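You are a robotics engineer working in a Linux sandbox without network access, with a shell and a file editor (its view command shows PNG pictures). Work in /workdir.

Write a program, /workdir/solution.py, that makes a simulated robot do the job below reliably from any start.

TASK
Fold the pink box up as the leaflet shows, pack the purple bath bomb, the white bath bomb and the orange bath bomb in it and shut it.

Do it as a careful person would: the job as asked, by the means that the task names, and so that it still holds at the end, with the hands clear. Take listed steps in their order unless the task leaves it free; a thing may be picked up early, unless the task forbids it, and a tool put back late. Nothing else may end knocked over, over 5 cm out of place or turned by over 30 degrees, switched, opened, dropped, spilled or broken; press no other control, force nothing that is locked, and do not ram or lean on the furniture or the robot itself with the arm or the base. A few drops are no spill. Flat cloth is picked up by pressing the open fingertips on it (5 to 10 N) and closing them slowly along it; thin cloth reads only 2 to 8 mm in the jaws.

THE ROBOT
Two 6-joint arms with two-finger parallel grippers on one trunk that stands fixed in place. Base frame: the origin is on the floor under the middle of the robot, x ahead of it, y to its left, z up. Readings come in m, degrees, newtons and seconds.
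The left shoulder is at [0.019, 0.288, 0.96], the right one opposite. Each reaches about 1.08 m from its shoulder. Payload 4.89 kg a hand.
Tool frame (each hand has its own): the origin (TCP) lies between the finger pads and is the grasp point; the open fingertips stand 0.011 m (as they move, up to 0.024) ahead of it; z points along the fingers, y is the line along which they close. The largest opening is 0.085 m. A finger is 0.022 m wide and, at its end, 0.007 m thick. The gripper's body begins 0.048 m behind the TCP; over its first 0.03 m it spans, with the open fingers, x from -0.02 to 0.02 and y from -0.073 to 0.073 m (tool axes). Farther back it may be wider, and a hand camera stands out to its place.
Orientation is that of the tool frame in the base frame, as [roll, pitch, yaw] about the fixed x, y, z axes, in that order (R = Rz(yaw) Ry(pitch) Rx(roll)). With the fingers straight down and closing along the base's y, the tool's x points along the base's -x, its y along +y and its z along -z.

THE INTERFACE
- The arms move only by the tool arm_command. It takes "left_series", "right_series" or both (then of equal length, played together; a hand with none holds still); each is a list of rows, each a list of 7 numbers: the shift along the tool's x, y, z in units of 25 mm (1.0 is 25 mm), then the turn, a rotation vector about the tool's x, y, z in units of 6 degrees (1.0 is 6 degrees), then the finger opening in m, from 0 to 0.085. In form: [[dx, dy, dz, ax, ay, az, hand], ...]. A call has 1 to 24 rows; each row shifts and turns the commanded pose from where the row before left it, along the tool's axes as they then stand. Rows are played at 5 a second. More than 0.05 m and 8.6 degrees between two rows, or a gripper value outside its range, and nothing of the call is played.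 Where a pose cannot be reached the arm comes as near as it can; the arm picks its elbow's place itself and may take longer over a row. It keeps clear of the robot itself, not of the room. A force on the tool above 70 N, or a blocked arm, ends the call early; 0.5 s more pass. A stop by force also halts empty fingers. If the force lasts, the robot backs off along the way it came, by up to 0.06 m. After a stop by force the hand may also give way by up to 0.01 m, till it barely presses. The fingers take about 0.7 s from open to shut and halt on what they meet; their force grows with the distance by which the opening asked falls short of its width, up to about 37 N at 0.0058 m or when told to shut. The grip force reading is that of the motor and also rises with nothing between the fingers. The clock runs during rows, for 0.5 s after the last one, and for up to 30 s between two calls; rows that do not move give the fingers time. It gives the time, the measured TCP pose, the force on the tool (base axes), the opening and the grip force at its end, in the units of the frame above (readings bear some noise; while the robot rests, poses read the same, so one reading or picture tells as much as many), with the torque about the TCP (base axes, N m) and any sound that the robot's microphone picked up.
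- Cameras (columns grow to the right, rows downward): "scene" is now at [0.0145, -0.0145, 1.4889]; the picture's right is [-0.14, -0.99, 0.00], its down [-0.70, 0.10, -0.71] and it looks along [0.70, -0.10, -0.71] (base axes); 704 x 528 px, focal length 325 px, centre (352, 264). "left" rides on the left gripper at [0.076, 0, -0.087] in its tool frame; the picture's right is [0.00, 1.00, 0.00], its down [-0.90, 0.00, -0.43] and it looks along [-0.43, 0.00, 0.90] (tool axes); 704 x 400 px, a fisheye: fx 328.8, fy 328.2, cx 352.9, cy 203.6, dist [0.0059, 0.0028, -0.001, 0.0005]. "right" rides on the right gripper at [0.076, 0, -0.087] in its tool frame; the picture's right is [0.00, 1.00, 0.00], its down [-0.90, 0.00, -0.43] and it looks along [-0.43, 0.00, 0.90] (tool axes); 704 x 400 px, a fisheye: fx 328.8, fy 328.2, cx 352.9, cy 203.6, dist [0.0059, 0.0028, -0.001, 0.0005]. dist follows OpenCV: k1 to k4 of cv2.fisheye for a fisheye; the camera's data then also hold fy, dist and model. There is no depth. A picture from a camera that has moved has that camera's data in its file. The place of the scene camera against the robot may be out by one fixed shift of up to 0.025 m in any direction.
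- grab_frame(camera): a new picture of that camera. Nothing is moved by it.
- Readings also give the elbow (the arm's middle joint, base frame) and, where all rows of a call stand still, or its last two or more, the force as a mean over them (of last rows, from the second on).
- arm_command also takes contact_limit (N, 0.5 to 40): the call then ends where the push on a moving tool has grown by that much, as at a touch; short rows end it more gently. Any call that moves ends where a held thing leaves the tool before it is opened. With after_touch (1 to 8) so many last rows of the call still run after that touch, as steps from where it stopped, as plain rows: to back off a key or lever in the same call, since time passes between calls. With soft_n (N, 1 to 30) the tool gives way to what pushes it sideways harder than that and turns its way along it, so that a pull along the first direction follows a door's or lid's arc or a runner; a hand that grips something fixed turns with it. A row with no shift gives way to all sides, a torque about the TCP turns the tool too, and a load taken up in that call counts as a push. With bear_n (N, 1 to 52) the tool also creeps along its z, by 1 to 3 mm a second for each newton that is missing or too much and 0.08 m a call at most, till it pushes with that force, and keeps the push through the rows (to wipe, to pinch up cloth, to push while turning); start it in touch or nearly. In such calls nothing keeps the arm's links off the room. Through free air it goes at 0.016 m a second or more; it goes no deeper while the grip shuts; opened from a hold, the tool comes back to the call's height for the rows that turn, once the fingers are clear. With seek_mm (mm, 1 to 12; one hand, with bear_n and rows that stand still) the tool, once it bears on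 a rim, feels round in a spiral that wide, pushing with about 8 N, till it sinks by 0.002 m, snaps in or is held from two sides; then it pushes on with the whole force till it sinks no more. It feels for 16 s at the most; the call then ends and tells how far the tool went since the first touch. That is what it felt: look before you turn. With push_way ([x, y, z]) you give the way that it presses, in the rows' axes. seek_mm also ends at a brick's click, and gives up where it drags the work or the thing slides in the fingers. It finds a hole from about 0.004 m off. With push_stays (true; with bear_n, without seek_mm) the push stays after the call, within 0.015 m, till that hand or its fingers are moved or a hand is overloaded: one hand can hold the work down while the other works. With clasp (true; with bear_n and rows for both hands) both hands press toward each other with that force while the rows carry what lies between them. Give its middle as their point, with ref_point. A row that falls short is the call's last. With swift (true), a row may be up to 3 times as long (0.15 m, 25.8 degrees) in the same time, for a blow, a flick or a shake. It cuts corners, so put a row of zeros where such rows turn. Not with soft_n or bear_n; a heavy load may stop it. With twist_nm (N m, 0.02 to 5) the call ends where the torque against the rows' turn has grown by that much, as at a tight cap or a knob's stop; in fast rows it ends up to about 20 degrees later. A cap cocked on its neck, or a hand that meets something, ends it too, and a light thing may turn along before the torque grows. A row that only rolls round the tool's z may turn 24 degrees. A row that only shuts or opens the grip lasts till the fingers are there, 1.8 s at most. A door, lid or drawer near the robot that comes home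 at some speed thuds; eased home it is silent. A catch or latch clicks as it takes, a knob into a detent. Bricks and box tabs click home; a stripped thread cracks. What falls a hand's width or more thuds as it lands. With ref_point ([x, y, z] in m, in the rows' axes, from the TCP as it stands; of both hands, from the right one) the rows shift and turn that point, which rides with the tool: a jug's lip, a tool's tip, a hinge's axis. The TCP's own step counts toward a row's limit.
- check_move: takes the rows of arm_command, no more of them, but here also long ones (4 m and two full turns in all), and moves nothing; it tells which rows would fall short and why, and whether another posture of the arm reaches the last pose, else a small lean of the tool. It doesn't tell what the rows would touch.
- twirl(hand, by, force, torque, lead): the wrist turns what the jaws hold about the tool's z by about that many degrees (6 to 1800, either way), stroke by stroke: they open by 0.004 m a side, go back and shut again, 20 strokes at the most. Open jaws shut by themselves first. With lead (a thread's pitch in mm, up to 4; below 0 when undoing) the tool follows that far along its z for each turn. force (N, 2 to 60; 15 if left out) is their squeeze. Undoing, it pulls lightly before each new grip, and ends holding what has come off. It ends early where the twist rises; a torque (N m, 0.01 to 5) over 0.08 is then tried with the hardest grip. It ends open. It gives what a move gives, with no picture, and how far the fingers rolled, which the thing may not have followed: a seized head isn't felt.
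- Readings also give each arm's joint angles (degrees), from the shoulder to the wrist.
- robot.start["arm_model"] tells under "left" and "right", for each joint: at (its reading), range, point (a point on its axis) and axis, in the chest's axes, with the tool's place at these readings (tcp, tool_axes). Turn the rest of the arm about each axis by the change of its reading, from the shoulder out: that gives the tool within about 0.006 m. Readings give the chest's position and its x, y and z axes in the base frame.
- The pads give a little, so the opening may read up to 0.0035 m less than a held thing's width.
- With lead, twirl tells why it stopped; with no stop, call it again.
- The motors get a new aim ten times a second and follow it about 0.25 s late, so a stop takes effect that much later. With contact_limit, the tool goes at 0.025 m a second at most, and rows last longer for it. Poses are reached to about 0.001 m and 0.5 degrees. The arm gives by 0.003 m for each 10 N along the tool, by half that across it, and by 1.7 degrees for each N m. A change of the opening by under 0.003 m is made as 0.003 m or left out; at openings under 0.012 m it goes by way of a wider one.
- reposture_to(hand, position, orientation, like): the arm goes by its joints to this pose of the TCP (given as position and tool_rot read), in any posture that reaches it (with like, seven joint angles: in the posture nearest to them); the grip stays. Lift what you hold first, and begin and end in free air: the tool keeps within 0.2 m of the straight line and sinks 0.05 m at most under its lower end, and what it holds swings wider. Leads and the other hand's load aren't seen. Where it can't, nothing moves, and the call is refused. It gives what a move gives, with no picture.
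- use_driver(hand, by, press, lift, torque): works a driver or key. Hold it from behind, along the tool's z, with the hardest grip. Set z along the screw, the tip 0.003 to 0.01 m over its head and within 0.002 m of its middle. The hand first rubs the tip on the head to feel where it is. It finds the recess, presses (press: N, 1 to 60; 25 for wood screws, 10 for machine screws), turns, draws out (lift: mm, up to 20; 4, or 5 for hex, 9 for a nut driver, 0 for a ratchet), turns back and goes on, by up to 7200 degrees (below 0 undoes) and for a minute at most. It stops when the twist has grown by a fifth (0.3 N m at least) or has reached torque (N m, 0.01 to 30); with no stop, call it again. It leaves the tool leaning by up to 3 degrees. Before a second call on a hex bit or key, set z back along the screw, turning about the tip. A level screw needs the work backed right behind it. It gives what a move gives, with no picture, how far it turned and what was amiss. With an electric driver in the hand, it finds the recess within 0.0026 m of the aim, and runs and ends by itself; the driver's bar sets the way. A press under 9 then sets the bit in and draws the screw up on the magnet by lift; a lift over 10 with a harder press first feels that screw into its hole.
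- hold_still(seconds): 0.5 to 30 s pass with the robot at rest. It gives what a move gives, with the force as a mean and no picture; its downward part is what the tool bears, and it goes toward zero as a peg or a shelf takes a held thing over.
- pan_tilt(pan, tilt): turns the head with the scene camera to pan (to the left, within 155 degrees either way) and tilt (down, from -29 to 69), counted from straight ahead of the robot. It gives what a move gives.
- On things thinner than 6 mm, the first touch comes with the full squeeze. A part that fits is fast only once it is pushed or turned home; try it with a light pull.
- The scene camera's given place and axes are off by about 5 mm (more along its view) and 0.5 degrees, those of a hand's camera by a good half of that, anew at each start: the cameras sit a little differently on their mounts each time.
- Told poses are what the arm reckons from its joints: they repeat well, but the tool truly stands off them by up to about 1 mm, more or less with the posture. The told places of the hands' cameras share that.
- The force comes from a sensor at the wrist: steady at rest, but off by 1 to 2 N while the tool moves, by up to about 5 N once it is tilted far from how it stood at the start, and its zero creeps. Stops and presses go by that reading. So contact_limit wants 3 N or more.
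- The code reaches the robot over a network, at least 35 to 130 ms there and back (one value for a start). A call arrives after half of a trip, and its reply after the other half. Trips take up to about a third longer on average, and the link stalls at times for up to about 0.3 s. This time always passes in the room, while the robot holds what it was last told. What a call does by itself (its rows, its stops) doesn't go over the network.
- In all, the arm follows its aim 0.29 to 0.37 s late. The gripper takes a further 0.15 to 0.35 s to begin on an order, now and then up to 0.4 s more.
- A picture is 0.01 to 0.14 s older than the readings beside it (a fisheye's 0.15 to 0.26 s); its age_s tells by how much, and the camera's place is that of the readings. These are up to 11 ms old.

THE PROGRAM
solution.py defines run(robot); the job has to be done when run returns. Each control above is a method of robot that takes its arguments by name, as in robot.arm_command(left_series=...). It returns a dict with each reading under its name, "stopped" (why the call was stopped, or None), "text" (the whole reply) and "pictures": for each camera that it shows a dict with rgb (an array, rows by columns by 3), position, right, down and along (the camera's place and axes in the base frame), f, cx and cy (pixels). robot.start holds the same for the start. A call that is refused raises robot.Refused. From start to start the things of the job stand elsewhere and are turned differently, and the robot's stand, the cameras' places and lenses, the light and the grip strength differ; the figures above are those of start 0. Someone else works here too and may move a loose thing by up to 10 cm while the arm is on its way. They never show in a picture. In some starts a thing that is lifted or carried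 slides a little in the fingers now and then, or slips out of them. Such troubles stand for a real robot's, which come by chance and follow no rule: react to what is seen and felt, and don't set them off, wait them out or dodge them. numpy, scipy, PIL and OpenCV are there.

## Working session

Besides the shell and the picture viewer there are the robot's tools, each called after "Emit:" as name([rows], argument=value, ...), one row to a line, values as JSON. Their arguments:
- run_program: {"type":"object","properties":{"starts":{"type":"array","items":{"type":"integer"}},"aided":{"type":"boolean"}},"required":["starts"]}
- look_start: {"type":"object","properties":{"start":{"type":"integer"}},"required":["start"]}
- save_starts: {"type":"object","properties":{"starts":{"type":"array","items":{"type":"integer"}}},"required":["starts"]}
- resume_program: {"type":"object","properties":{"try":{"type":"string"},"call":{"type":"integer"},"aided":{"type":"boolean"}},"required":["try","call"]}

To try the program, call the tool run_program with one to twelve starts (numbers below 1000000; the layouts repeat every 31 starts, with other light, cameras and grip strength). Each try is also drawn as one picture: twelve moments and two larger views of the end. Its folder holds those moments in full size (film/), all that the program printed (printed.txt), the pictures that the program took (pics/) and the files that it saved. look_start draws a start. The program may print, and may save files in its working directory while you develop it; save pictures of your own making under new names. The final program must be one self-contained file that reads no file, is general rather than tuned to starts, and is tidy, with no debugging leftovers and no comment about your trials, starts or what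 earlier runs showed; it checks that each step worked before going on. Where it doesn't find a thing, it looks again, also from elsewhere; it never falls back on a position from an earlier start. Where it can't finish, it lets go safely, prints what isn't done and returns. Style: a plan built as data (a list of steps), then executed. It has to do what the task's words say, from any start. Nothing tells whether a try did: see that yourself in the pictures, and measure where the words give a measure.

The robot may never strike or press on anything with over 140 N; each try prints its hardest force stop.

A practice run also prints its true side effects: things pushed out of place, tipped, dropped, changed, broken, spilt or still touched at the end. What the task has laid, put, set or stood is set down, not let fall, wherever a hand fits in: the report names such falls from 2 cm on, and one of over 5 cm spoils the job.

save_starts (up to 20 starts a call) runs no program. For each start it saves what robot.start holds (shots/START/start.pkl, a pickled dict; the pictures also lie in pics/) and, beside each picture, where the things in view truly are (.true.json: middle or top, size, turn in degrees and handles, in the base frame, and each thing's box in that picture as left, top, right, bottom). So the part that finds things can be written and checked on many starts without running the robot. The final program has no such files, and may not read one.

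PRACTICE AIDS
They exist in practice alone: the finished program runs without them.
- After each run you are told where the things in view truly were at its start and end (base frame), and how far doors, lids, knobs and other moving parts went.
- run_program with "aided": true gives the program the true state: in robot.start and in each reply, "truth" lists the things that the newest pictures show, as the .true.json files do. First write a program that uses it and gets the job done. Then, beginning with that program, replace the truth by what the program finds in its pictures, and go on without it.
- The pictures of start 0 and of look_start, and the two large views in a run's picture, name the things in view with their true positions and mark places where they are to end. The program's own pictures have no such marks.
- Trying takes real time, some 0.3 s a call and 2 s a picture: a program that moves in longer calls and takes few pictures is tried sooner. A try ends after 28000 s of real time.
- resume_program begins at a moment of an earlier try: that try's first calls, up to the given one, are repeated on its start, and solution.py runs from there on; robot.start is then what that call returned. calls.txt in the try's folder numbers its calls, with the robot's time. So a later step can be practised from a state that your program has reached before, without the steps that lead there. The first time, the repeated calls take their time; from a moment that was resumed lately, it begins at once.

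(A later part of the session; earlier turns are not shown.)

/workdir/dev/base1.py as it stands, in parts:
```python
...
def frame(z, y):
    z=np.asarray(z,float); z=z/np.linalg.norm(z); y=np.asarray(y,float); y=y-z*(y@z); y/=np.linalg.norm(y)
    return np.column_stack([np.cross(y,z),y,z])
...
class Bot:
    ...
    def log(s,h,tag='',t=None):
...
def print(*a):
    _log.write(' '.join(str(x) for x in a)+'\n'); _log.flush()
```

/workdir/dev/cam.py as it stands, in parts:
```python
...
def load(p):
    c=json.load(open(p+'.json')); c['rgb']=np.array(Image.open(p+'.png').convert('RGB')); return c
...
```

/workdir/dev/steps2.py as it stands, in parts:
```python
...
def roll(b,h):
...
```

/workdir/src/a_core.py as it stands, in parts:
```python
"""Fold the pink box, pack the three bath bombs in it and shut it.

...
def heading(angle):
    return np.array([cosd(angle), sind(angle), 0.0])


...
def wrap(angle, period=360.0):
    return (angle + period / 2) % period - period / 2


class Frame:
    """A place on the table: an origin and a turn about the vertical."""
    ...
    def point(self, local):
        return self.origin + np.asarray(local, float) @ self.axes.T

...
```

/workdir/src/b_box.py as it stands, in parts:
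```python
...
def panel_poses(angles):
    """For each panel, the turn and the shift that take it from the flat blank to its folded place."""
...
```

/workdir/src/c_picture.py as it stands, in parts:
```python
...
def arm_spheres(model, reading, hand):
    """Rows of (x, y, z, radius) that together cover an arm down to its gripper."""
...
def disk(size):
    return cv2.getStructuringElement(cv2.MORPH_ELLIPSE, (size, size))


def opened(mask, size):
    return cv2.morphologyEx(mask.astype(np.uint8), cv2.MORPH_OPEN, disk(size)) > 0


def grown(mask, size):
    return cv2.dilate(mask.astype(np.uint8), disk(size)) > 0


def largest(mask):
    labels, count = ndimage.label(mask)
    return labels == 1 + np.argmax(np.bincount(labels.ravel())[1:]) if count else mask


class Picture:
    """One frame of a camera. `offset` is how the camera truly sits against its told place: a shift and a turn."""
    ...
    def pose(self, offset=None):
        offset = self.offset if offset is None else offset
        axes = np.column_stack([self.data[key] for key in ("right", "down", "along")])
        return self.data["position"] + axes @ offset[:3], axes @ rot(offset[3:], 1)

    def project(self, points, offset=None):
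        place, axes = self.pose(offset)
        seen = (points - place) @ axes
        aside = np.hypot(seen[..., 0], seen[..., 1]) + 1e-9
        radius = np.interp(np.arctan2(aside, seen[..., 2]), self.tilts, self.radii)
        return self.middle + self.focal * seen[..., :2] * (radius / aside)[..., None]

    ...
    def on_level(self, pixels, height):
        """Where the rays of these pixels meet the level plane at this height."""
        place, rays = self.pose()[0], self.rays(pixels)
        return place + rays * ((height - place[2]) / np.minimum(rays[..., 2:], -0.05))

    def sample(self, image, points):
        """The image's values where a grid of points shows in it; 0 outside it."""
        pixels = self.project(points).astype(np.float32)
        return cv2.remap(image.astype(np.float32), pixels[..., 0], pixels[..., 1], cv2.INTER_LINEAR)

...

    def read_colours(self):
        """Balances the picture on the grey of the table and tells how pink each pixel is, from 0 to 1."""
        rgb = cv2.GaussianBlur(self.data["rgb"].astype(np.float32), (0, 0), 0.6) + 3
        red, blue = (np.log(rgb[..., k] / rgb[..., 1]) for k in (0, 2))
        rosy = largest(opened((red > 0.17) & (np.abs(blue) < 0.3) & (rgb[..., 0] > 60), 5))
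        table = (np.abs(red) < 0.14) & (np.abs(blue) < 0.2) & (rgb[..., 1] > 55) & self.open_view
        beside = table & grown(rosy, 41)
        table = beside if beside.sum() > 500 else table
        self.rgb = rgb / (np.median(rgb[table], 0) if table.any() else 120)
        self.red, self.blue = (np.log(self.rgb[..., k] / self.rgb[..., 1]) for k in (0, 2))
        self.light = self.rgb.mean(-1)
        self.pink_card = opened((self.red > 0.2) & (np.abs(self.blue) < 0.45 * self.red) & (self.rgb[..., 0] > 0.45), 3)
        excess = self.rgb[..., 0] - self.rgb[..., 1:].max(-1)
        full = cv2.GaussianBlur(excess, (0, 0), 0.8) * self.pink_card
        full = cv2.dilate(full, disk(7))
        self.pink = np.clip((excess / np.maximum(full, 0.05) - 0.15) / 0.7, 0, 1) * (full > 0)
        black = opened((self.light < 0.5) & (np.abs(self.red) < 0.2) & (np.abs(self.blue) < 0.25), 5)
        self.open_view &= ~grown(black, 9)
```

View /workdir/v/m.png

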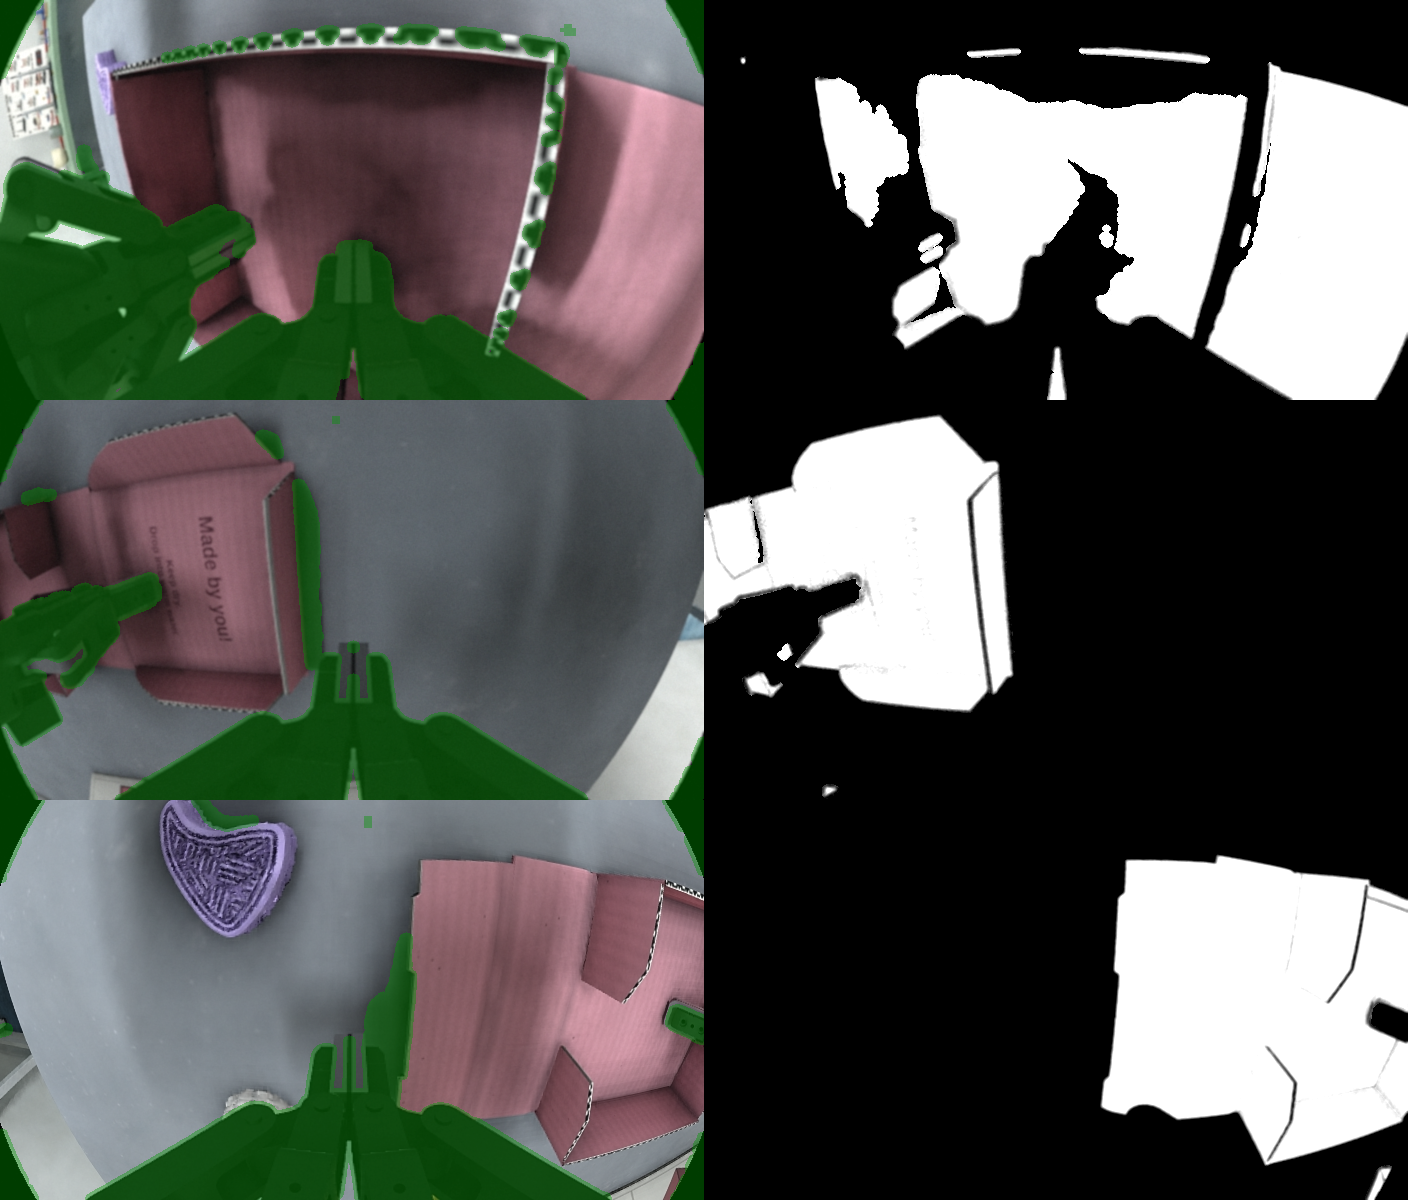

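```bash
cd /workdir; python3 - <<'E'
s=open('src/c_picture.py').read()
i=s.index('    def read_colours')
s=s[:i]+'''    def read_colours(self):
        """Balances the picture on the grey of the table and tells how pink each pixel is, from 0 to 1."""
        rgb = cv2.GaussianBlur(self.data["rgb"].astype(np.float32), (0, 0), 0.6) + 3
        red, blue = (np.log(rgb[..., k] / rgb[..., 1]) for k in (0, 2))
        lit = (rgb.max(-1) > 45) & (rgb.max(-1) < 245) & self.open_view
        bins = np.arange(-0.8, 0.81, 0.02)
        counts = ndimage.gaussian_filter(np.histogram2d(red[lit], blue[lit], [bins, bins])[0], 1.5)
        hues = bins[:-1] + 0.01
        likely = np.exp(-(hues[:, None] ** 2 + hues ** 2) / 0.06)
        with_card = np.roll(counts, (-19, -2), (0, 1)) + 0.01 * counts.max()
        grey_red, grey_blue = hues[list(np.unravel_index(np.argmax(counts * with_card * likely), counts.shape))]
        table = lit & (np.hypot(red - grey_red, blue - grey_blue) < 0.07)
        card = largest(opened(lit & (np.hypot(red - grey_red - 0.38, blue - grey_blue) < 0.12), 5))
        beside = table & grown(card, 41)
        table = beside if beside.sum() > 1000 else table
        self.rgb = rgb / (np.median(rgb[table], 0) if table.any() else 120)
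        self.red, self.blue = (np.log(self.rgb[..., k] / self.rgb[..., 1]) for k in (0, 2))
        self.light = self.rgb.mean(-1)
        excess = self.rgb[..., 0] - self.rgb[..., 1:].max(-1)
        card = opened((self.red > 0.2) & (np.abs(self.blue) < 0.45 * self.red) & (excess > 0.07), 3)
        full = cv2.dilate(cv2.GaussianBlur(excess, (0, 0), 0.8) * card, disk(7))
        self.pink = np.clip((excess / np.maximum(full, 0.05) - 0.15) / 0.7, 0, 1) * (full > 0)
        black = opened((self.light < 0.36) & (excess < 0.07) & (self.blue < 0.3), 5)
        self.open_view &= ~grown(~opened(~black, 21), 9)


# ----------------------------------------------------------------------------- seeing the box

def rim(panel):
    """A panel's outline in short pieces, and which of these are cut edges."""
    corners = panel.outline.copy()
    corners[[0, -1]] -= panel.out[:2] * 0.001 * bool(panel.parent)
    pieces = [np.linspace(a, b, 1 + int(np.linalg.norm(b - a) / 0.012), endpoint=False)
              for a, b in zip(corners, np.roll(corners, -1, 0))]
    points = np.vstack(pieces)
    middles = (points + np.roll(points, -1, 0)) / 2
    cut = np.ones(len(points), bool)
    for other in PANELS.values():
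        if other.parent and (other is panel or PANELS[other.parent] is panel):
            ends = other.outline[[0, -1]]
            cut &= ~((middles > ends.min(0) - 0.0012) & (middles < ends.max(0) + 0.0012)).all(1)
    return np.column_stack([points, 0 * points[:, 0]]), cut


RIMS = {name: rim(panel) for name, panel in PANELS.items()}
SLOTS = np.array([[(sx * x, y, CARD) for x, y in ((0.027, -0.0775), (0.063, -0.0775), (0.063, -0.082), (0.027, -0.082))]
                  for sx in (-1, 1)])


def cut_edges(poses, eye):
    """The pieces of cut edge that can be seen from `eye`, as quadrangles."""
    quads, owners = [], []
    for name, (axes, origin) in poses.items():
        points, cut = RIMS[name]
        start, end = points[cut], np.roll(points, -1, 0)[cut]
        outward = np.cross(end - start, Z) * np.sign(np.cross(points, np.roll(points, -1, 0))[:, 2].sum())
        facing = (outward * ((eye - origin) @ axes - start)).sum(1) > 0
        quad = np.stack([start, end, end + Z * CARD, start + Z * CARD], 1)[facing] @ axes.T + origin
        quads.append(quad[quad[:, :, 2].mean(1) > 0.006])
        owners += [name] * len(quads[-1])
    quads, owners = np.concatenate(quads), np.array(owners, str)
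    shown = np.ones(len(quads), bool)
    for name, (axes, origin) in poses.items():
        start, end = (quads.mean(1) - origin) @ axes - Z * CARD / 2, (eye - origin) @ axes - Z * CARD / 2
        share = start[:, 2:] / (start[:, 2:] - end[2])
        through = (start + share * (end - start))[:, :2]
        outline = PANELS[name].outline
        inside = ((through > outline.min(0)) & (through < outline.max(0))).all(1)
        shown &= ~(inside & (share[:, 0] > 0) & (share[:, 0] < 1) & (owners != name))
    return quads[shown]


def frame_of(state):
    return Frame(*(state[key] for key in PLACE))


PLACE = ("x", "y", "z", "yaw")


def mount(camera):
    """The keys of a camera's offset in a state."""
    return [(camera, index) for index in range(6)]


def draw_box(picture, state, level):
    """The pinkness that the picture should show in this state, `level` times smaller."""
    box, poses = frame_of(state), panel_poses(state)
    offset = np.array([state[key] for key in mount(picture.camera)])
    eye = box.local(picture.pose(offset)[0])
    size = np.array(picture.size) // level
    canvas = np.zeros(2 * size[::-1], np.uint8)

    def paint(polygons, value):
        pixels = (picture.project(box.point(polygons), offset) + 0.5) * 2 / level - 0.5
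        cv2.fillPoly(canvas, np.round(pixels * 16).astype(np.int32), value, shift=4)

    for name, (axes, origin) in poses.items():
        face = Z * CARD * (((eye - origin) @ axes)[2] > CARD / 2)
        paint(((RIMS[name][0] + face) @ axes.T + origin)[None], 255)
    if level <= 2:
        edges = cut_edges(poses, eye)
        if state["front wall"] < 10 and state["near side"] < 10:
            edges = np.concatenate([edges, SLOTS])
        if len(edges):
            paint(edges, 0)
    return cv2.resize(canvas, tuple(size), interpolation=cv2.INTER_AREA).astype(np.float32) / 255


def shrunk(image, level):
    return cv2.resize(image.astype(np.float32), None, fx=1 / level, fy=1 / level, interpolation=cv2.INTER_AREA)


def mismatch(picture, state, level):
    """What is drawn less what is seen, where the view is open."""
    difference = draw_box(picture, state, level) - shrunk(picture.pink, level)
    return cv2.GaussianBlur(difference * shrunk(picture.open_view, level), (0, 0), 1.0)


def misfit(picture, state):
    """The share of the drawn box that the picture plainly contradicts; 1 if little of it is in view."""
    drawn = (draw_box(picture, state, 2) > 0.5) & (shrunk(picture.open_view, 2) > 0.5)
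    wrong = opened(np.abs(mismatch(picture, state, 2)) > 0.55, 3) & grown(drawn, 15)
    return wrong.sum() / drawn.sum() if drawn.sum() > 300 else 1.0


def fit(pictures, state, spreads, levels, prior=None):
    """The state that best explains the pictures. `spreads` names what may change, and about how far."""
    state, keys, spread = dict(state), list(spreads), np.array(list(spreads.values()))
    prior = np.array([(prior or state)[key] for key in keys])
    for level in levels:
        normal = np.diag(spread ** -2.0)
        pull = normal @ (prior - [state[key] for key in keys])
        for picture in pictures:
            pixel = level * np.linalg.norm(picture.pose()[0] - frame_of(state).origin) / picture.focal[0]
            error = mismatch(picture, state, level)
            slopes = np.zeros((len(keys) + 1, *error.shape), np.float32)
            for index, key in enumerate(keys):
                if isinstance(key, str) or key[0] == picture.camera:
                    lever = 0.05 if key in PANELS else 0.2 if key == "yaw" else pixel * picture.focal[0] / level
                    turns = key in PANELS or key == "yaw" or key in mount(picture.camera)[3:]
                    step = 0.7 * (np.degrees(pixel / lever) if turns else pixel)
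                    ahead, behind = (mismatch(picture, {**state, key: state[key] + s}, level) for s in (step, -step))
                    slopes[index] = (ahead - behind) / (2 * step)
            drawn = cv2.GaussianBlur(draw_box(picture, state, level), (0, 0), 1.0)
            slopes[-1] = np.hypot(*np.gradient(drawn)) * shrunk(picture.open_view, level)
            trust = 0.5 / (1 + cv2.blur(error ** 2, (5, 5)) / (0.03 * level)) ** 2
            used = np.abs(slopes).max(0) > 0
            rows = slopes[:, used].astype(float)
            both, push = rows * trust[used] @ rows.T, -rows * trust[used] @ error[used]
            thickness = both[:-1, -1] / (both[-1, -1] + 1.0)   # edges may look a little fat or thin
            normal += both[:-1, :-1] - np.outer(thickness, both[-1, :-1])
            pull += push[:-1] - thickness * push[-1]
        for key, change in zip(keys, np.linalg.solve(normal, pull)):
            state[key] += change
    return state


def best_angle(picture, state, name, angles):
    """The one of these angles of a panel that explains the picture best."""
    return float(min(angles, key=lambda angle: (mismatch(picture, {**state, name: angle}, 2) ** 2).sum()))


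def find_blank(picture, state):
    """The state of a flat blank that the picture shows whole, from the size and the axis of its pink patch."""
    patch = largest(~opened(~opened(picture.pink > 0.5, 3), 3))
    if patch.sum() < 1000:
        return None
    outline = max(cv2.findContours(patch.astype(np.uint8), cv2.RETR_EXTERNAL, cv2.CHAIN_APPROX_NONE)[0], key=len)
    eye = picture.pose()[0]
    seen = cv2.moments((picture.on_level(outline[:, 0].astype(float), eye[2] - 1) - eye)[:, :2].astype(np.float32))
    drop = np.sqrt(sum(cv2.contourArea(panel.outline.astype(np.float32)) for panel in PANELS.values()) / seen["m00"])
    middle = eye + drop * np.array([seen["m10"] / seen["m00"], seen["m01"] / seen["m00"], -1])
    axis = np.degrees(np.arctan2(2 * seen["mu11"], seen["mu20"] - seen["mu02"])) / 2
    found = []
    for toward_lid in (axis, axis + 180):
        guess = dict(zip(PLACE, (*middle - 0.066 * heading(toward_lid), wrap(toward_lid - 90))))
        found.append(fit([picture], {**state, **guess}, dict(x=0.1, y=0.1, z=0.1, yaw=20), (4, 4, 2, 2, 2, 1, 1)))
    best = min(found, key=lambda guess: misfit(picture, guess))
    return best if misfit(picture, best) < 0.04 else None


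# --------------------------------------------------------------------------- seeing the table

class Table:
    """The table's top round the blank: its front edge, its two ends and the large things that stand on it."""

    CELL = 0.004

    def __init__(self, picture, box):
        steps = np.arange(-0.8, 0.8, self.CELL)
        self.corner = box.origin + steps[0] * (X + Y)
        grid = box.origin + steps[:, None, None] * X + steps[None, :, None] * Y
        colours = picture.sample(picture.rgb, grid)
        known = picture.sample(picture.open_view & ~grown(largest(picture.pink > 0.3), 7), grid) > 0.99
        slopes = np.stack(np.gradient(np.log(colours + 0.05), axis=(0, 1)), -1)
        known = ~grown(~known, 5)
        points, slopes = (grid - box.origin)[known], slopes[known]

        def edges(direction, among):
            """How much of a straight edge there is across this direction, at each step along it."""
            strength = np.minimum(np.linalg.norm(slopes[among] @ direction[:2], axis=-1) / 0.06, 1)
            cells = np.round(points[among] @ direction / self.CELL).astype(int)
            total, count = (np.bincount(cells[cells >= 0], weights[cells >= 0], 300) for weights in
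                            (strength, np.ones(len(cells))))
            return total / np.maximum(count, 1), count

        def front(angle):
            strength, count = edges(-heading(angle), near)
            return np.where(count > 60, strength, 0)[5:95]

        near = np.linalg.norm(points, axis=1) < 0.5
        angle = max(np.arange(-80, 81, 2.0), key=lambda angle: front(angle).max())
        angle = max(angle + np.arange(-2, 2.1, 0.25), key=lambda angle: (np.diff(front(angle)) ** 2).sum())
        strength = front(angle)
        depth = (5 + np.argmax(strength > 0.55 * strength.max())) * self.CELL
        self.frame = Frame(*box.origin - depth * heading(angle), angle)
        inward = points @ self.frame.axes[:, 0] + depth
        self.ends = []
        for sign in (-1, 1):
            strength, count = edges(sign * self.frame.axes[:, 1], (inward > 0.02) & (inward < 0.3))
            beyond = ((strength > 0.62) & (count > 25)) | (count < 8)
            self.ends.append(sign * (75 + np.argmax(beyond[75:])) * self.CELL)
        standing = opened((colours[..., 1] > 1.3) & (self.inside(grid) > 0.03), 5)
        labels, _ = ndimage.label(standing)
        large = standing & (np.bincount(labels.ravel())[labels] * self.CELL ** 2 > 0.01)
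        self.room_map = ndimage.distance_transform_edt(~large) * self.CELL if large.any() else np.ones(large.shape)

    def inside(self, points):
        """How far these points lie inside the edges."""
        local = self.frame.local(points)
        return np.minimum(local[..., 0], np.minimum(local[..., 1] - self.ends[0], self.ends[1] - local[..., 1]))

    def room(self, points):
        """How far these points lie from the large things."""
        cells = np.clip(np.round((points - self.corner) / self.CELL).astype(int), 0, len(self.room_map) - 1)
        return self.room_map[cells[..., 0], cells[..., 1]]

'''
open('src/c_picture.py','w').write(s)
E
cat > dev/lib.py <<'E'
import sys,pickle,json,glob,time,os
exec(''.join(open(f).read() for f in sorted(glob.glob('/workdir/src/[a-y]_*.py'))))
from PIL import Image
np.set_printoptions(precision=4,suppress=True,linewidth=180)
def state0():
    s={n:0.0 for n in PANELS}; s.update({k:0.0 for c in ('scene','left','right') for k in mount(c)}); s.update(dict.fromkeys(PLACE,0.0)); return s
def startpic(s,c='scene'):
    st=pickle.load(open(f'/workdir/shots/{s}/start.pkl','rb'))
    sp=np.vstack([arm_spheres(st['arm_model'][h],st,h) for h in HANDS])
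    t=json.load(open(glob.glob(f'/workdir/shots/{s}/pics/*scene.true.json')[0])); t=t['things'] if isinstance(t,dict) else t
    return Picture(c,st['pictures'][c],np.zeros(6),sp),{k['name']:k for k in t}
E
cat > /tmp/t1.py <<'E'
exec(open('dev/lib.py').read())
ims=[]; out={}
for s in range(31):
    p,T=startpic(s); t=time.time(); st=find_blank(p,state0()); b=T['pink box']
    if st is None: print(s,'none'); st={**state0(),'x':b['centre'][0],'y':b['centre'][1],'z':.74,'yaw':b['yaw']}
    t1=time.time(); tb=Table(p,frame_of(st)); 
    e=np.array([st['x']-b['centre'][0],st['y']-b['centre'][1],st['z']-.74])
    print(s,np.round(e*1000),round(st['yaw']-b['yaw'],1),'mis%.3f'%misfit(p,st),'t%.1f %.1f'%(t1-t,time.time()-t1),'table',np.round(tb.frame.origin-e,3)[:2],tb.frame.yaw,np.round(tb.ends,2))
    out[s]=(tb,e)
    xs=np.arange(1.35,0.3,-0.004); ys=np.arange(0.9,-0.6,-0.004); g=xs[:,None,None]*X+ys[None,:,None]*Y+Z*st['z']
    im=p.sample(p.data['rgb'],g); im[np.abs(tb.inside(g))<0.002]=(255,255,0); im[(tb.room(g)>0)&(tb.room(g)<0.007)]=(255,0,0)
    im=im.astype(np.uint8); cv2.putText(im,str(s),(4,16),0,0.55,(0,255,0),2); ims.append(im)
ims.append(ims[-1]*0)
for k in range(2): Image.fromarray(np.vstack([np.hstack(ims[16*k+4*r:16*k+4*r+4]) for r in range(4)])).save(f'v/t{k}.png')
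E
python3 /tmp/t1.py
```

```text
0 [ 5. -5.  6.] 0.2 mis0.000 t0.4 0.3 table [0.574 0.008] 0.0 [-0.51  0.67]
1 [14.  4. 13.] -0.1 mis0.000 t0.4 0.3 table [ 0.572 -0.011] 0.0 [-0.3   0.69]
2 [-3.  6.  5.] -0.1 mis0.000 t0.4 0.3 table [0.679 0.229] -0.75 [-0.33  0.55]
3 [10.  1.  6.] -0.5 mis0.000 t0.4 0.3 table [0.571 0.107] 0.0 [-0.3   0.58]
4 [-8. -1. 17.] -0.2 mis0.000 t0.4 0.3 table [0.576 0.062] -0.25 [-0.61  0.57]
5 [ 0.  1. 13.] 0.6 mis0.000 t0.4 0.3 table [0.572 0.069] 0.5 [-0.48  0.71]
6 [ 9. -8. 11.] 0.1 mis0.000 t0.4 0.3 table [0.573 0.145] 0.0 [-0.3   0.69]
7 [-1.  8.  5.] -0.1 mis0.019 t0.4 0.3 table [0.574 0.08 ] 0.25 [-0.59  0.6 ]
8 [-3. 10.  9.] 0.3 mis0.000 t0.4 0.3 table [0.651 0.266] -44.75 [-0.5   0.68]
9 [ 8. 13. 18.] -0.7 mis0.000 t0.4 0.3 table [0.627 0.137] -0.75 [-0.49  0.3 ]
10 [-8.  0. 16.] -0.2 mis0.000 t0.4 0.3 table [0.572 0.169] 0.0 [-0.32  0.51]
11 [ 0.  1. 10.] 0.3 mis0.000 t0.4 0.3 table [0.576 0.086] 0.5 [-0.32  0.69]
12 [-23.  17.   4.] 0.6 mis0.000 t0.4 0.3 table [0.626 0.072] 0.75 [-0.52  0.65]
13 [ 6. -6. 11.] -0.4 mis0.000 t0.4 0.3 table [0.623 0.161] 0.0 [-0.57  0.62]
14 [-5.  7. 10.] 0.5 mis0.000 t0.4 0.3 table [0.626 0.027] 0.5 [-0.48  0.7 ]
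15 [22.  2. 12.] -0.4 mis0.000 t0.4 0.3 table [0.62  0.109] 0.0 [-0.36  0.67]
16 [-2.  2. -1.] 0.5 mis0.000 t0.4 0.3 table [0.572 0.157] 0.5 [-0.3   0.62]
17 [ 7. -2.  3.] -0.3 mis0.000 t0.4 0.3 table [0.678 0.295] -44.75 [-0.54  0.63]
18 [-6.  3. 24.] -0.7 mis0.001 t0.4 0.3 table [0.624 0.101] -0.5 [-0.32  0.58]
19 none
19 [0. 0. 0.] 0.0 mis0.000 t0.4 0.3 table [0.627 0.106] 0.0 [-0.52  0.66]
20 [-2.  7. 12.] 0.5 mis0.000 t0.4 0.3 table [0.574 0.291] 0.0 [-0.64  0.54]
21 [-14.  -7.  19.] 0.1 mis0.000 t0.4 0.3 table [0.575 0.152] 0.0 [-0.6   0.58]
22 [-13.   4.  14.] 1.0 mis0.000 t0.4 0.3 table [0.573 0.022] 0.5 [-0.48  0.7 ]
23 [-10. -20.  11.] -0.4 mis0.000 t0.4 0.3 table [0.623 0.245] 0.0 [-0.65  0.55]
24 [ 7. 14. 14.] 0.1 mis0.003 t0.4 0.3 table [0.573 0.118] -0.25 [-0.62  0.56]
25 [ 57.  14. -36.] 0.8 mis0.000 t0.4 0.3 table [0.686 0.294] -46.0 [-0.57  0.3 ]
26 [ 37.   3. -22.] -0.6 mis0.003 t0.4 0.3 table [0.564 0.108] 0.0 [-0.59  0.66]
27 [ 28. 155. -10.] 176.5 mis0.009 t0.4 0.3 table [0.598 0.186] 0.25 [-0.45  0.46]
28 [ 16.  13. -13.] -0.6 mis0.003 t0.4 0.3 table [0.564 0.124] 0.0 [-0.32  0.58]
29 [-14.   9.   5.] 0.3 mis0.000 t0.4 0.3 table [0.575 0.13 ] 0.25 [-0.48  0.3 ]
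30 [-10.   9.  18.] 0.3 mis0.000 t0.4 0.3 table [0.623 0.239] -0.25 [-0.64  0.53]
```

View /workdir/v/t0.png

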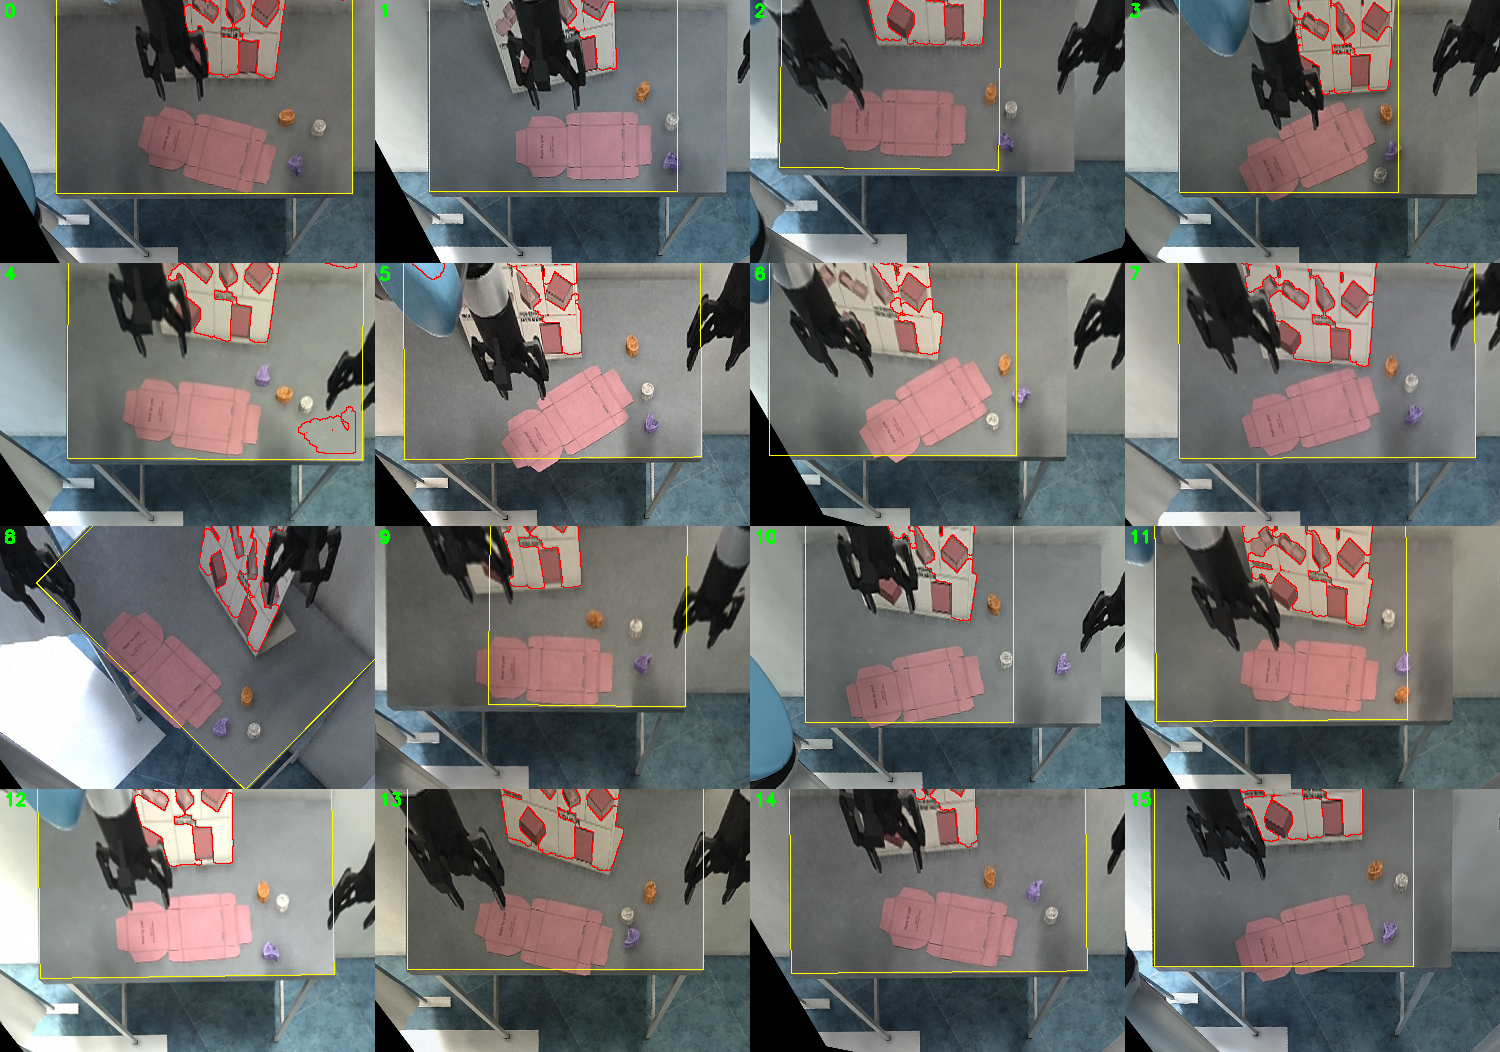

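```bash
cd /workdir; cat > /tmp/t2.py <<'E'
exec(open('dev/lib.py').read())
rows=[]; crops=[]
for s in range(31):
    o=f'{s:2d}'
    for c in ('scene','right'):
        p,T=startpic(s,c)
        for n in ('purple','white','orange'):
            k=T[n+' bath bomb']; q=np.array(k['centre']); q[2]=0.761
            u,v=np.round(p.project(q)).astype(int)
            if not(25<u<p.size[0]-25 and 25<v<p.size[1]-25): continue
            if c=='right' and p.open_view[v,u]:
                crops.append(cv2.resize(cv2.getRectSubPix(p.data['rgb'],(90,90),(float(u),float(v))),(135,135)))
                w=(slice(v-6,v+7),slice(u-6,u+7))
                if s%3==0: o+=f' {c[0]}{n[0]}({np.median(p.red[w]):.2f},{np.median(p.blue[w]):.2f},{np.median(p.light[w]):.2f} sd{np.log(p.light[w]).std():.2f})'
    if len(o)>3: print(o)
crops=crops[:60]; crops+= [crops[0]*0]*(-len(crops)%10)
Image.fromarray(np.vstack([np.hstack(crops[i:i+10]) for i in range(0,len(crops),10)])).save('v/m.png')
E
python3 /tmp/t2.py
```

```text
 0 rp(0.15,0.32,1.05 sd0.07) rw(0.06,-0.09,1.44 sd0.08) ro(0.45,-0.54,1.13 sd0.09)
 3 rp(0.17,0.37,0.95 sd0.08) rw(0.04,-0.05,0.83 sd0.13) ro(0.48,-0.56,0.94 sd0.08)
 6 rp(0.15,0.32,1.21 sd0.10) rw(0.06,-0.07,1.47 sd0.06) ro(0.44,-0.54,1.03 sd0.11)
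 9 rp(0.17,0.33,1.06 sd0.07) rw(0.05,-0.07,1.50 sd0.05)
12 rp(0.15,0.35,1.27 sd0.07) rw(0.05,-0.05,1.62 sd0.10) ro(0.44,-0.49,1.20 sd0.07)
15 rp(0.17,0.32,1.06 sd0.07) ro(0.43,-0.52,0.98 sd0.15)
18 rw(0.05,-0.06,1.43 sd0.06) ro(0.46,-0.58,0.93 sd0.10)
21 rp(0.15,0.38,1.05 sd0.05) rw(0.03,-0.04,1.52 sd0.05) ro(0.44,-0.51,1.07 sd0.07)
24 rp(0.15,0.34,1.16 sd0.09) rw(0.05,-0.06,1.55 sd0.07) ro(0.42,-0.51,1.22 sd0.08)
27 rp(0.17,0.35,1.03 sd0.06) rw(0.05,-0.06,1.44 sd0.56) ro(0.46,-0.55,1.03 sd0.10)
30 rp(0.13,0.33,1.31 sd0.11) rw(0.03,-0.06,1.60 sd0.04) ro(0.42,-0.52,1.14 sd0.08)
```

View /workdir/v/m.png

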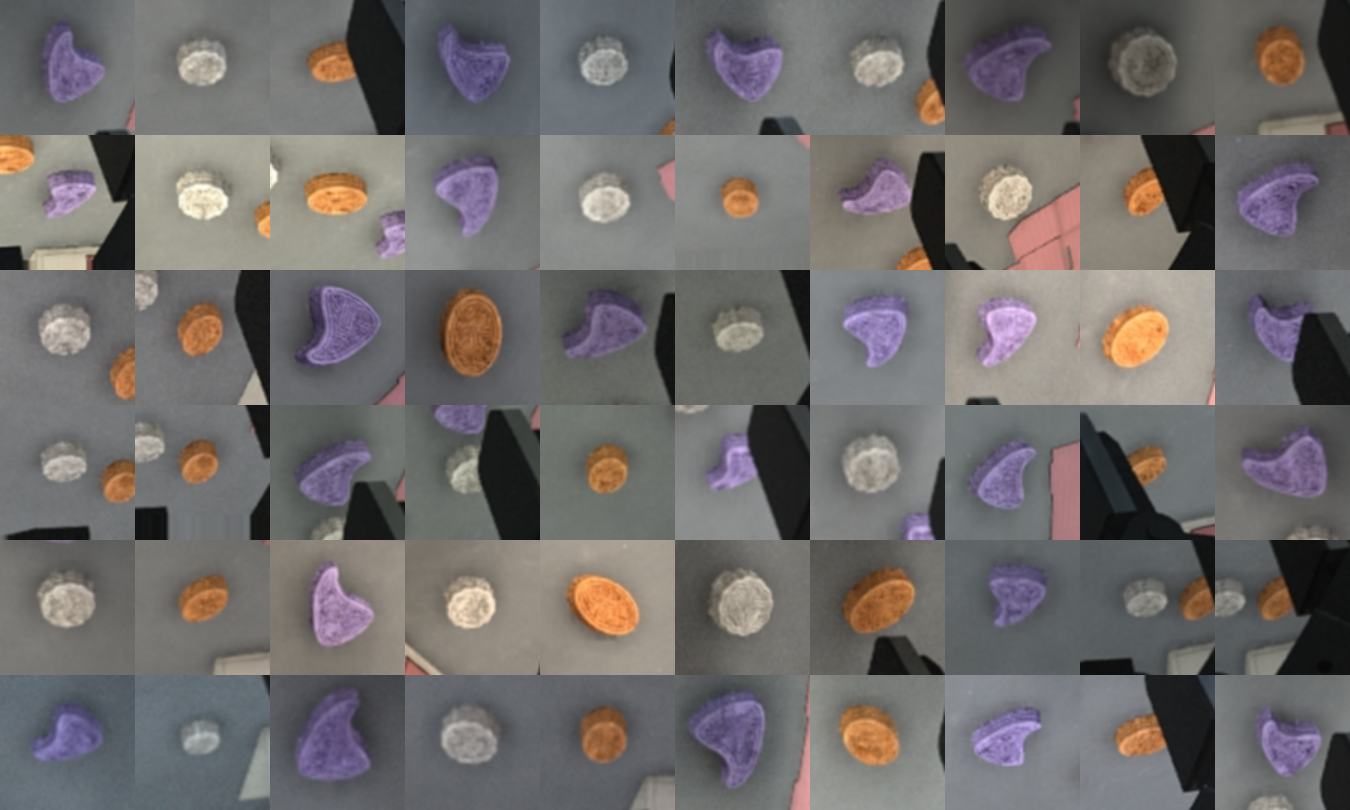

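```bash
cd /workdir; python3 - <<'E'
s=open('src/c_picture.py').read()
i=s.index('# --------------------------------------------------------------------------- seeing the table')
s=s[:i]+'''# ---------------------------------------------------------------------- seeing the bath bombs

BOMB_HEIGHT, WHITE_RADIUS = 0.0215, 0.0245
Bomb = namedtuple("Bomb", "middle outline whole")


def level_grid(middle, span, cell):
    steps = np.arange(-span, span, cell)
    return middle + steps[:, None, None] * X + steps[None, :, None] * Y


def coloured(picture, colour):
    if colour == "purple":
        return (picture.blue > 0.17) & (picture.red > 0.04) & (picture.blue > picture.red) & (picture.light > 0.3)
    return (picture.blue < -0.25) & (picture.red > 0.2) & (picture.light > 0.3)


def see_bomb(picture, colour, near, span, allowed=None):
    """The bath bomb that stands within `span` of the point `near`, on that point's level; None if none shows."""
    cell = 0.001 if span < 0.2 else 0.002
    grid = level_grid(near, span, cell)
    top = grid + Z * BOMB_HEIGHT
    known = picture.sample(picture.open_view, top) > 0.99
    allowed = known if allowed is None else known & allowed(grid)
    if colour == "white":
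        pale = cv2.GaussianBlur(np.log(picture.sample(picture.rgb.min(-1), top) + 0.1), (0, 0), 0.0015 / cell)
        rises = []
        for angle in range(0, 360, 15):
            inner, outer = (np.roll(pale, -np.round(heading(angle)[:2] * radius / cell).astype(int), (0, 1))
                            for radius in (WHITE_RADIUS - 0.004, WHITE_RADIUS + 0.005))
            rises.append(np.clip(inner - outer, -0.1, 0.25))
        tinted = np.hypot(*(cv2.blur(picture.sample(hue, top), (int(0.03 / cell),) * 2)
                            for hue in (picture.red - 0.04, picture.blue + 0.05))) > 0.14
        score = np.sort(rises, 0)[2:18].mean(0) * (allowed & ~tinted)
        if score.max() < 0.06:
            return None
        patch = np.linalg.norm(grid - grid.reshape(-1, 3)[np.argmax(score)], axis=-1) < WHITE_RADIUS
    else:
        shows = coloured(picture, colour)
        patch = ndimage.binary_fill_holes(np.minimum(picture.sample(shows, top), picture.sample(shows, grid)) > 0.5)
        patch = largest(opened(patch & allowed, 3))
        if patch.sum() * cell ** 2 < 0.0005:
            return None
    outline = max(cv2.findContours(patch.astype(np.uint8), cv2.RETR_EXTERNAL, cv2.CHAIN_APPROX_NONE)[0], key=len)
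    whole = known[grown(patch, 5)].all() and not (patch[[0, -1]].any() or patch[:, [0, -1]].any())
    return Bomb(grid[patch].mean(0), grid[outline[:, 0, 1], outline[:, 0, 0]], whole)


# --------------------------------------------------------------------------- seeing the table

class Table:
    """The table's top round the blank: its front edge, its two ends and the large things that stand on it."""

    CELL = 0.004

    def __init__(self, picture, box):
        grid = level_grid(box.origin, 0.8, self.CELL)
        things = largest(picture.pink > 0.3) | coloured(picture, "purple") | coloured(picture, "orange")
        known = ~grown(picture.sample(picture.open_view & ~grown(opened(things, 3), 7), grid) < 0.99, 5)
        all_slopes = np.stack(np.gradient(np.log(picture.sample(picture.rgb, grid) + 0.05), axis=(0, 1)), -1)
        points, slopes = (grid - box.origin)[known], all_slopes[known]

        def profile(direction, among, values):
            """The mean of the values at each step along a direction, and how many there are."""
            cells = np.maximum(np.round(points[among] @ direction / self.CELL).astype(int), 0)
            count = np.bincount(cells, minlength=300)
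            return np.bincount(cells, values, 300) / np.maximum(count, 1), count

        def front(angle):
            near = np.linalg.norm(points, axis=1) < 0.5
            steps = np.linalg.norm(slopes[near] @ heading(angle)[:2], axis=-1)
            strength, count = profile(-heading(angle), near, np.minimum(steps, 0.06))
            return np.where(count > 60, strength, 0)[5:95]

        angle = max(np.arange(-80, 81, 2.0), key=lambda angle: front(angle).max())
        angle = max(angle + np.arange(-2, 2.1, 0.25), key=lambda angle: (np.diff(front(angle)) ** 2).sum())
        depth = (5 + np.argmax(front(angle) > 0.55 * front(angle).max())) * self.CELL
        self.frame = Frame(*box.origin - depth * heading(angle), angle)
        strip = np.abs(points @ self.frame.axes[:, 0] + depth - 0.16) < 0.14
        self.ends = []
        for sign in (-1, 1):
            along = sign * self.frame.axes[:, 1]
            strength, count = profile(along, strip, np.clip(slopes[strip].mean(1) @ along[:2], -0.03, 0.03))
            beyond = ((np.abs(strength) > 0.019) & (count > 30)) | (count < 8)
            self.ends.append(sign * (75 + np.argmax(beyond[75:])) * self.CELL)
        busy = (np.linalg.norm(all_slopes, axis=-1).max(-1) > 0.07) & known & (self.inside(grid) > 0.02)
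        labels, _ = ndimage.label(opened(~opened(~busy, 7), 3))
        large = (labels > 0) & (np.bincount(labels.ravel())[labels] * self.CELL ** 2 > 0.008)
        self.corner = grid[0, 0]
        self.room_map = ndimage.distance_transform_edt(~large) * self.CELL if large.any() else np.ones(large.shape)

    def inside(self, points):
        """How far these points lie inside the edges."""
        local = self.frame.local(points)
        return np.minimum(local[..., 0], np.minimum(local[..., 1] - self.ends[0], self.ends[1] - local[..., 1]))

    def room(self, points):
        """How far these points lie from the large things."""
        cells = np.clip(np.round((points - self.corner) / self.CELL).astype(int), 0, len(self.room_map) - 1)
        return self.room_map[cells[..., 0], cells[..., 1]]

    def holds(self, points):
        """Whether a loose thing could stand at these points."""
        return (self.inside(points) > 0) & (self.room(points) > 0.01) & (self.frame.local(points)[..., 0] < 0.6)

'''
open('src/c_picture.py','w').write(s)
E
cat > /tmp/t1.py <<'E'
exec(open('dev/lib.py').read())
ims=[]; out={}
for s in range(31):
    p,T=startpic(s); t=time.time(); b=T['pink box']
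    st={**state0(),'x':b['centre'][0],'y':b['centre'][1],'z':.74,'yaw':b['yaw']}
    st=fit([p],st,{k:v for k,v in zip(mount('scene'),[.015]*3+[.5]*3)},(4,2,2,1,1)); p.offset=np.array([st[k] for k in mount('scene')])
    tb=Table(p,frame_of(st)); t1=time.time()
    xs=np.arange(1.35,0.3,-0.004); ys=np.arange(0.9,-0.6,-0.004); g=xs[:,None,None]*X+ys[None,:,None]*Y+Z*st['z']
    im=p.sample(p.data['rgb'],g); im[np.abs(tb.inside(g))<0.002]=(255,255,0); im[(tb.room(g)>0)&(tb.room(g)<0.007)]=(255,0,0)
    o=''; bombs={}
    for c in('purple','white','orange'):
        bm=see_bomb(p,c,frame_of(st).origin,0.6,tb.holds); bombs[c]=bm
        if bm is None: o+=' NONE'; continue
        o+=f" {c[0]}{np.round((bm.middle-T[c+' bath bomb']['centre'])[:2]*1000)}{'' if bm.whole else 'part'}"
        im[np.round((1.35-bm.outline[:,0])/.004).astype(int),np.round((.9-bm.outline[:,1])/.004).astype(int)]=(0,255,0)
    print(s,'t%.1f'%(time.time()-t1),np.round(tb.frame.origin,3)[:2],tb.frame.yaw,np.round(tb.ends,2),o)
    out[s]=(tb.__dict__|{'frame':(*tb.frame.origin,tb.frame.yaw)},st,{c:tuple(v) for c,v in bombs.items()})
    im=im.astype(np.uint8); cv2.putText(im,str(s),(4,16),0,0.55,(0,255,0),2); ims.append(im)
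pickle.dump(out,open('dev/layouts.pkl','wb'))
ims.append(ims[-1]*0)
for k in range(2): Image.fromarray(np.vstack([np.hstack(ims[16*k+4*r:16*k+4*r+4]) for r in range(4)])).save(f'v/t{k}.png')
E
python3 /tmp/t1.py
```

```text
0 t0.4 [0.574 0.008] 0.0 [-0.8   0.67]  p[5. 5.] w[0. 2.] o[-1.  2.]
1 t0.3 [ 0.572 -0.012] 0.25 [-0.8   0.69]  p[1. 7.] w[0. 2.] o[0. 1.]
2 t0.3 [0.675 0.229] -0.5 [-0.33  0.55]  NONE w[245. 681.]part o[-4.  2.]Traceback (most recent call last):
  File "/tmp/t1.py", line 17, in <module>
    out[s]=(tb.__dict__|{'frame':(*tb.frame.origin,tb.frame.yaw)},st,{c:tuple(v) for c,v in bombs.items()})
                                                                        ~~~~~^^^
TypeError: 'NoneType' object is not iterable
```

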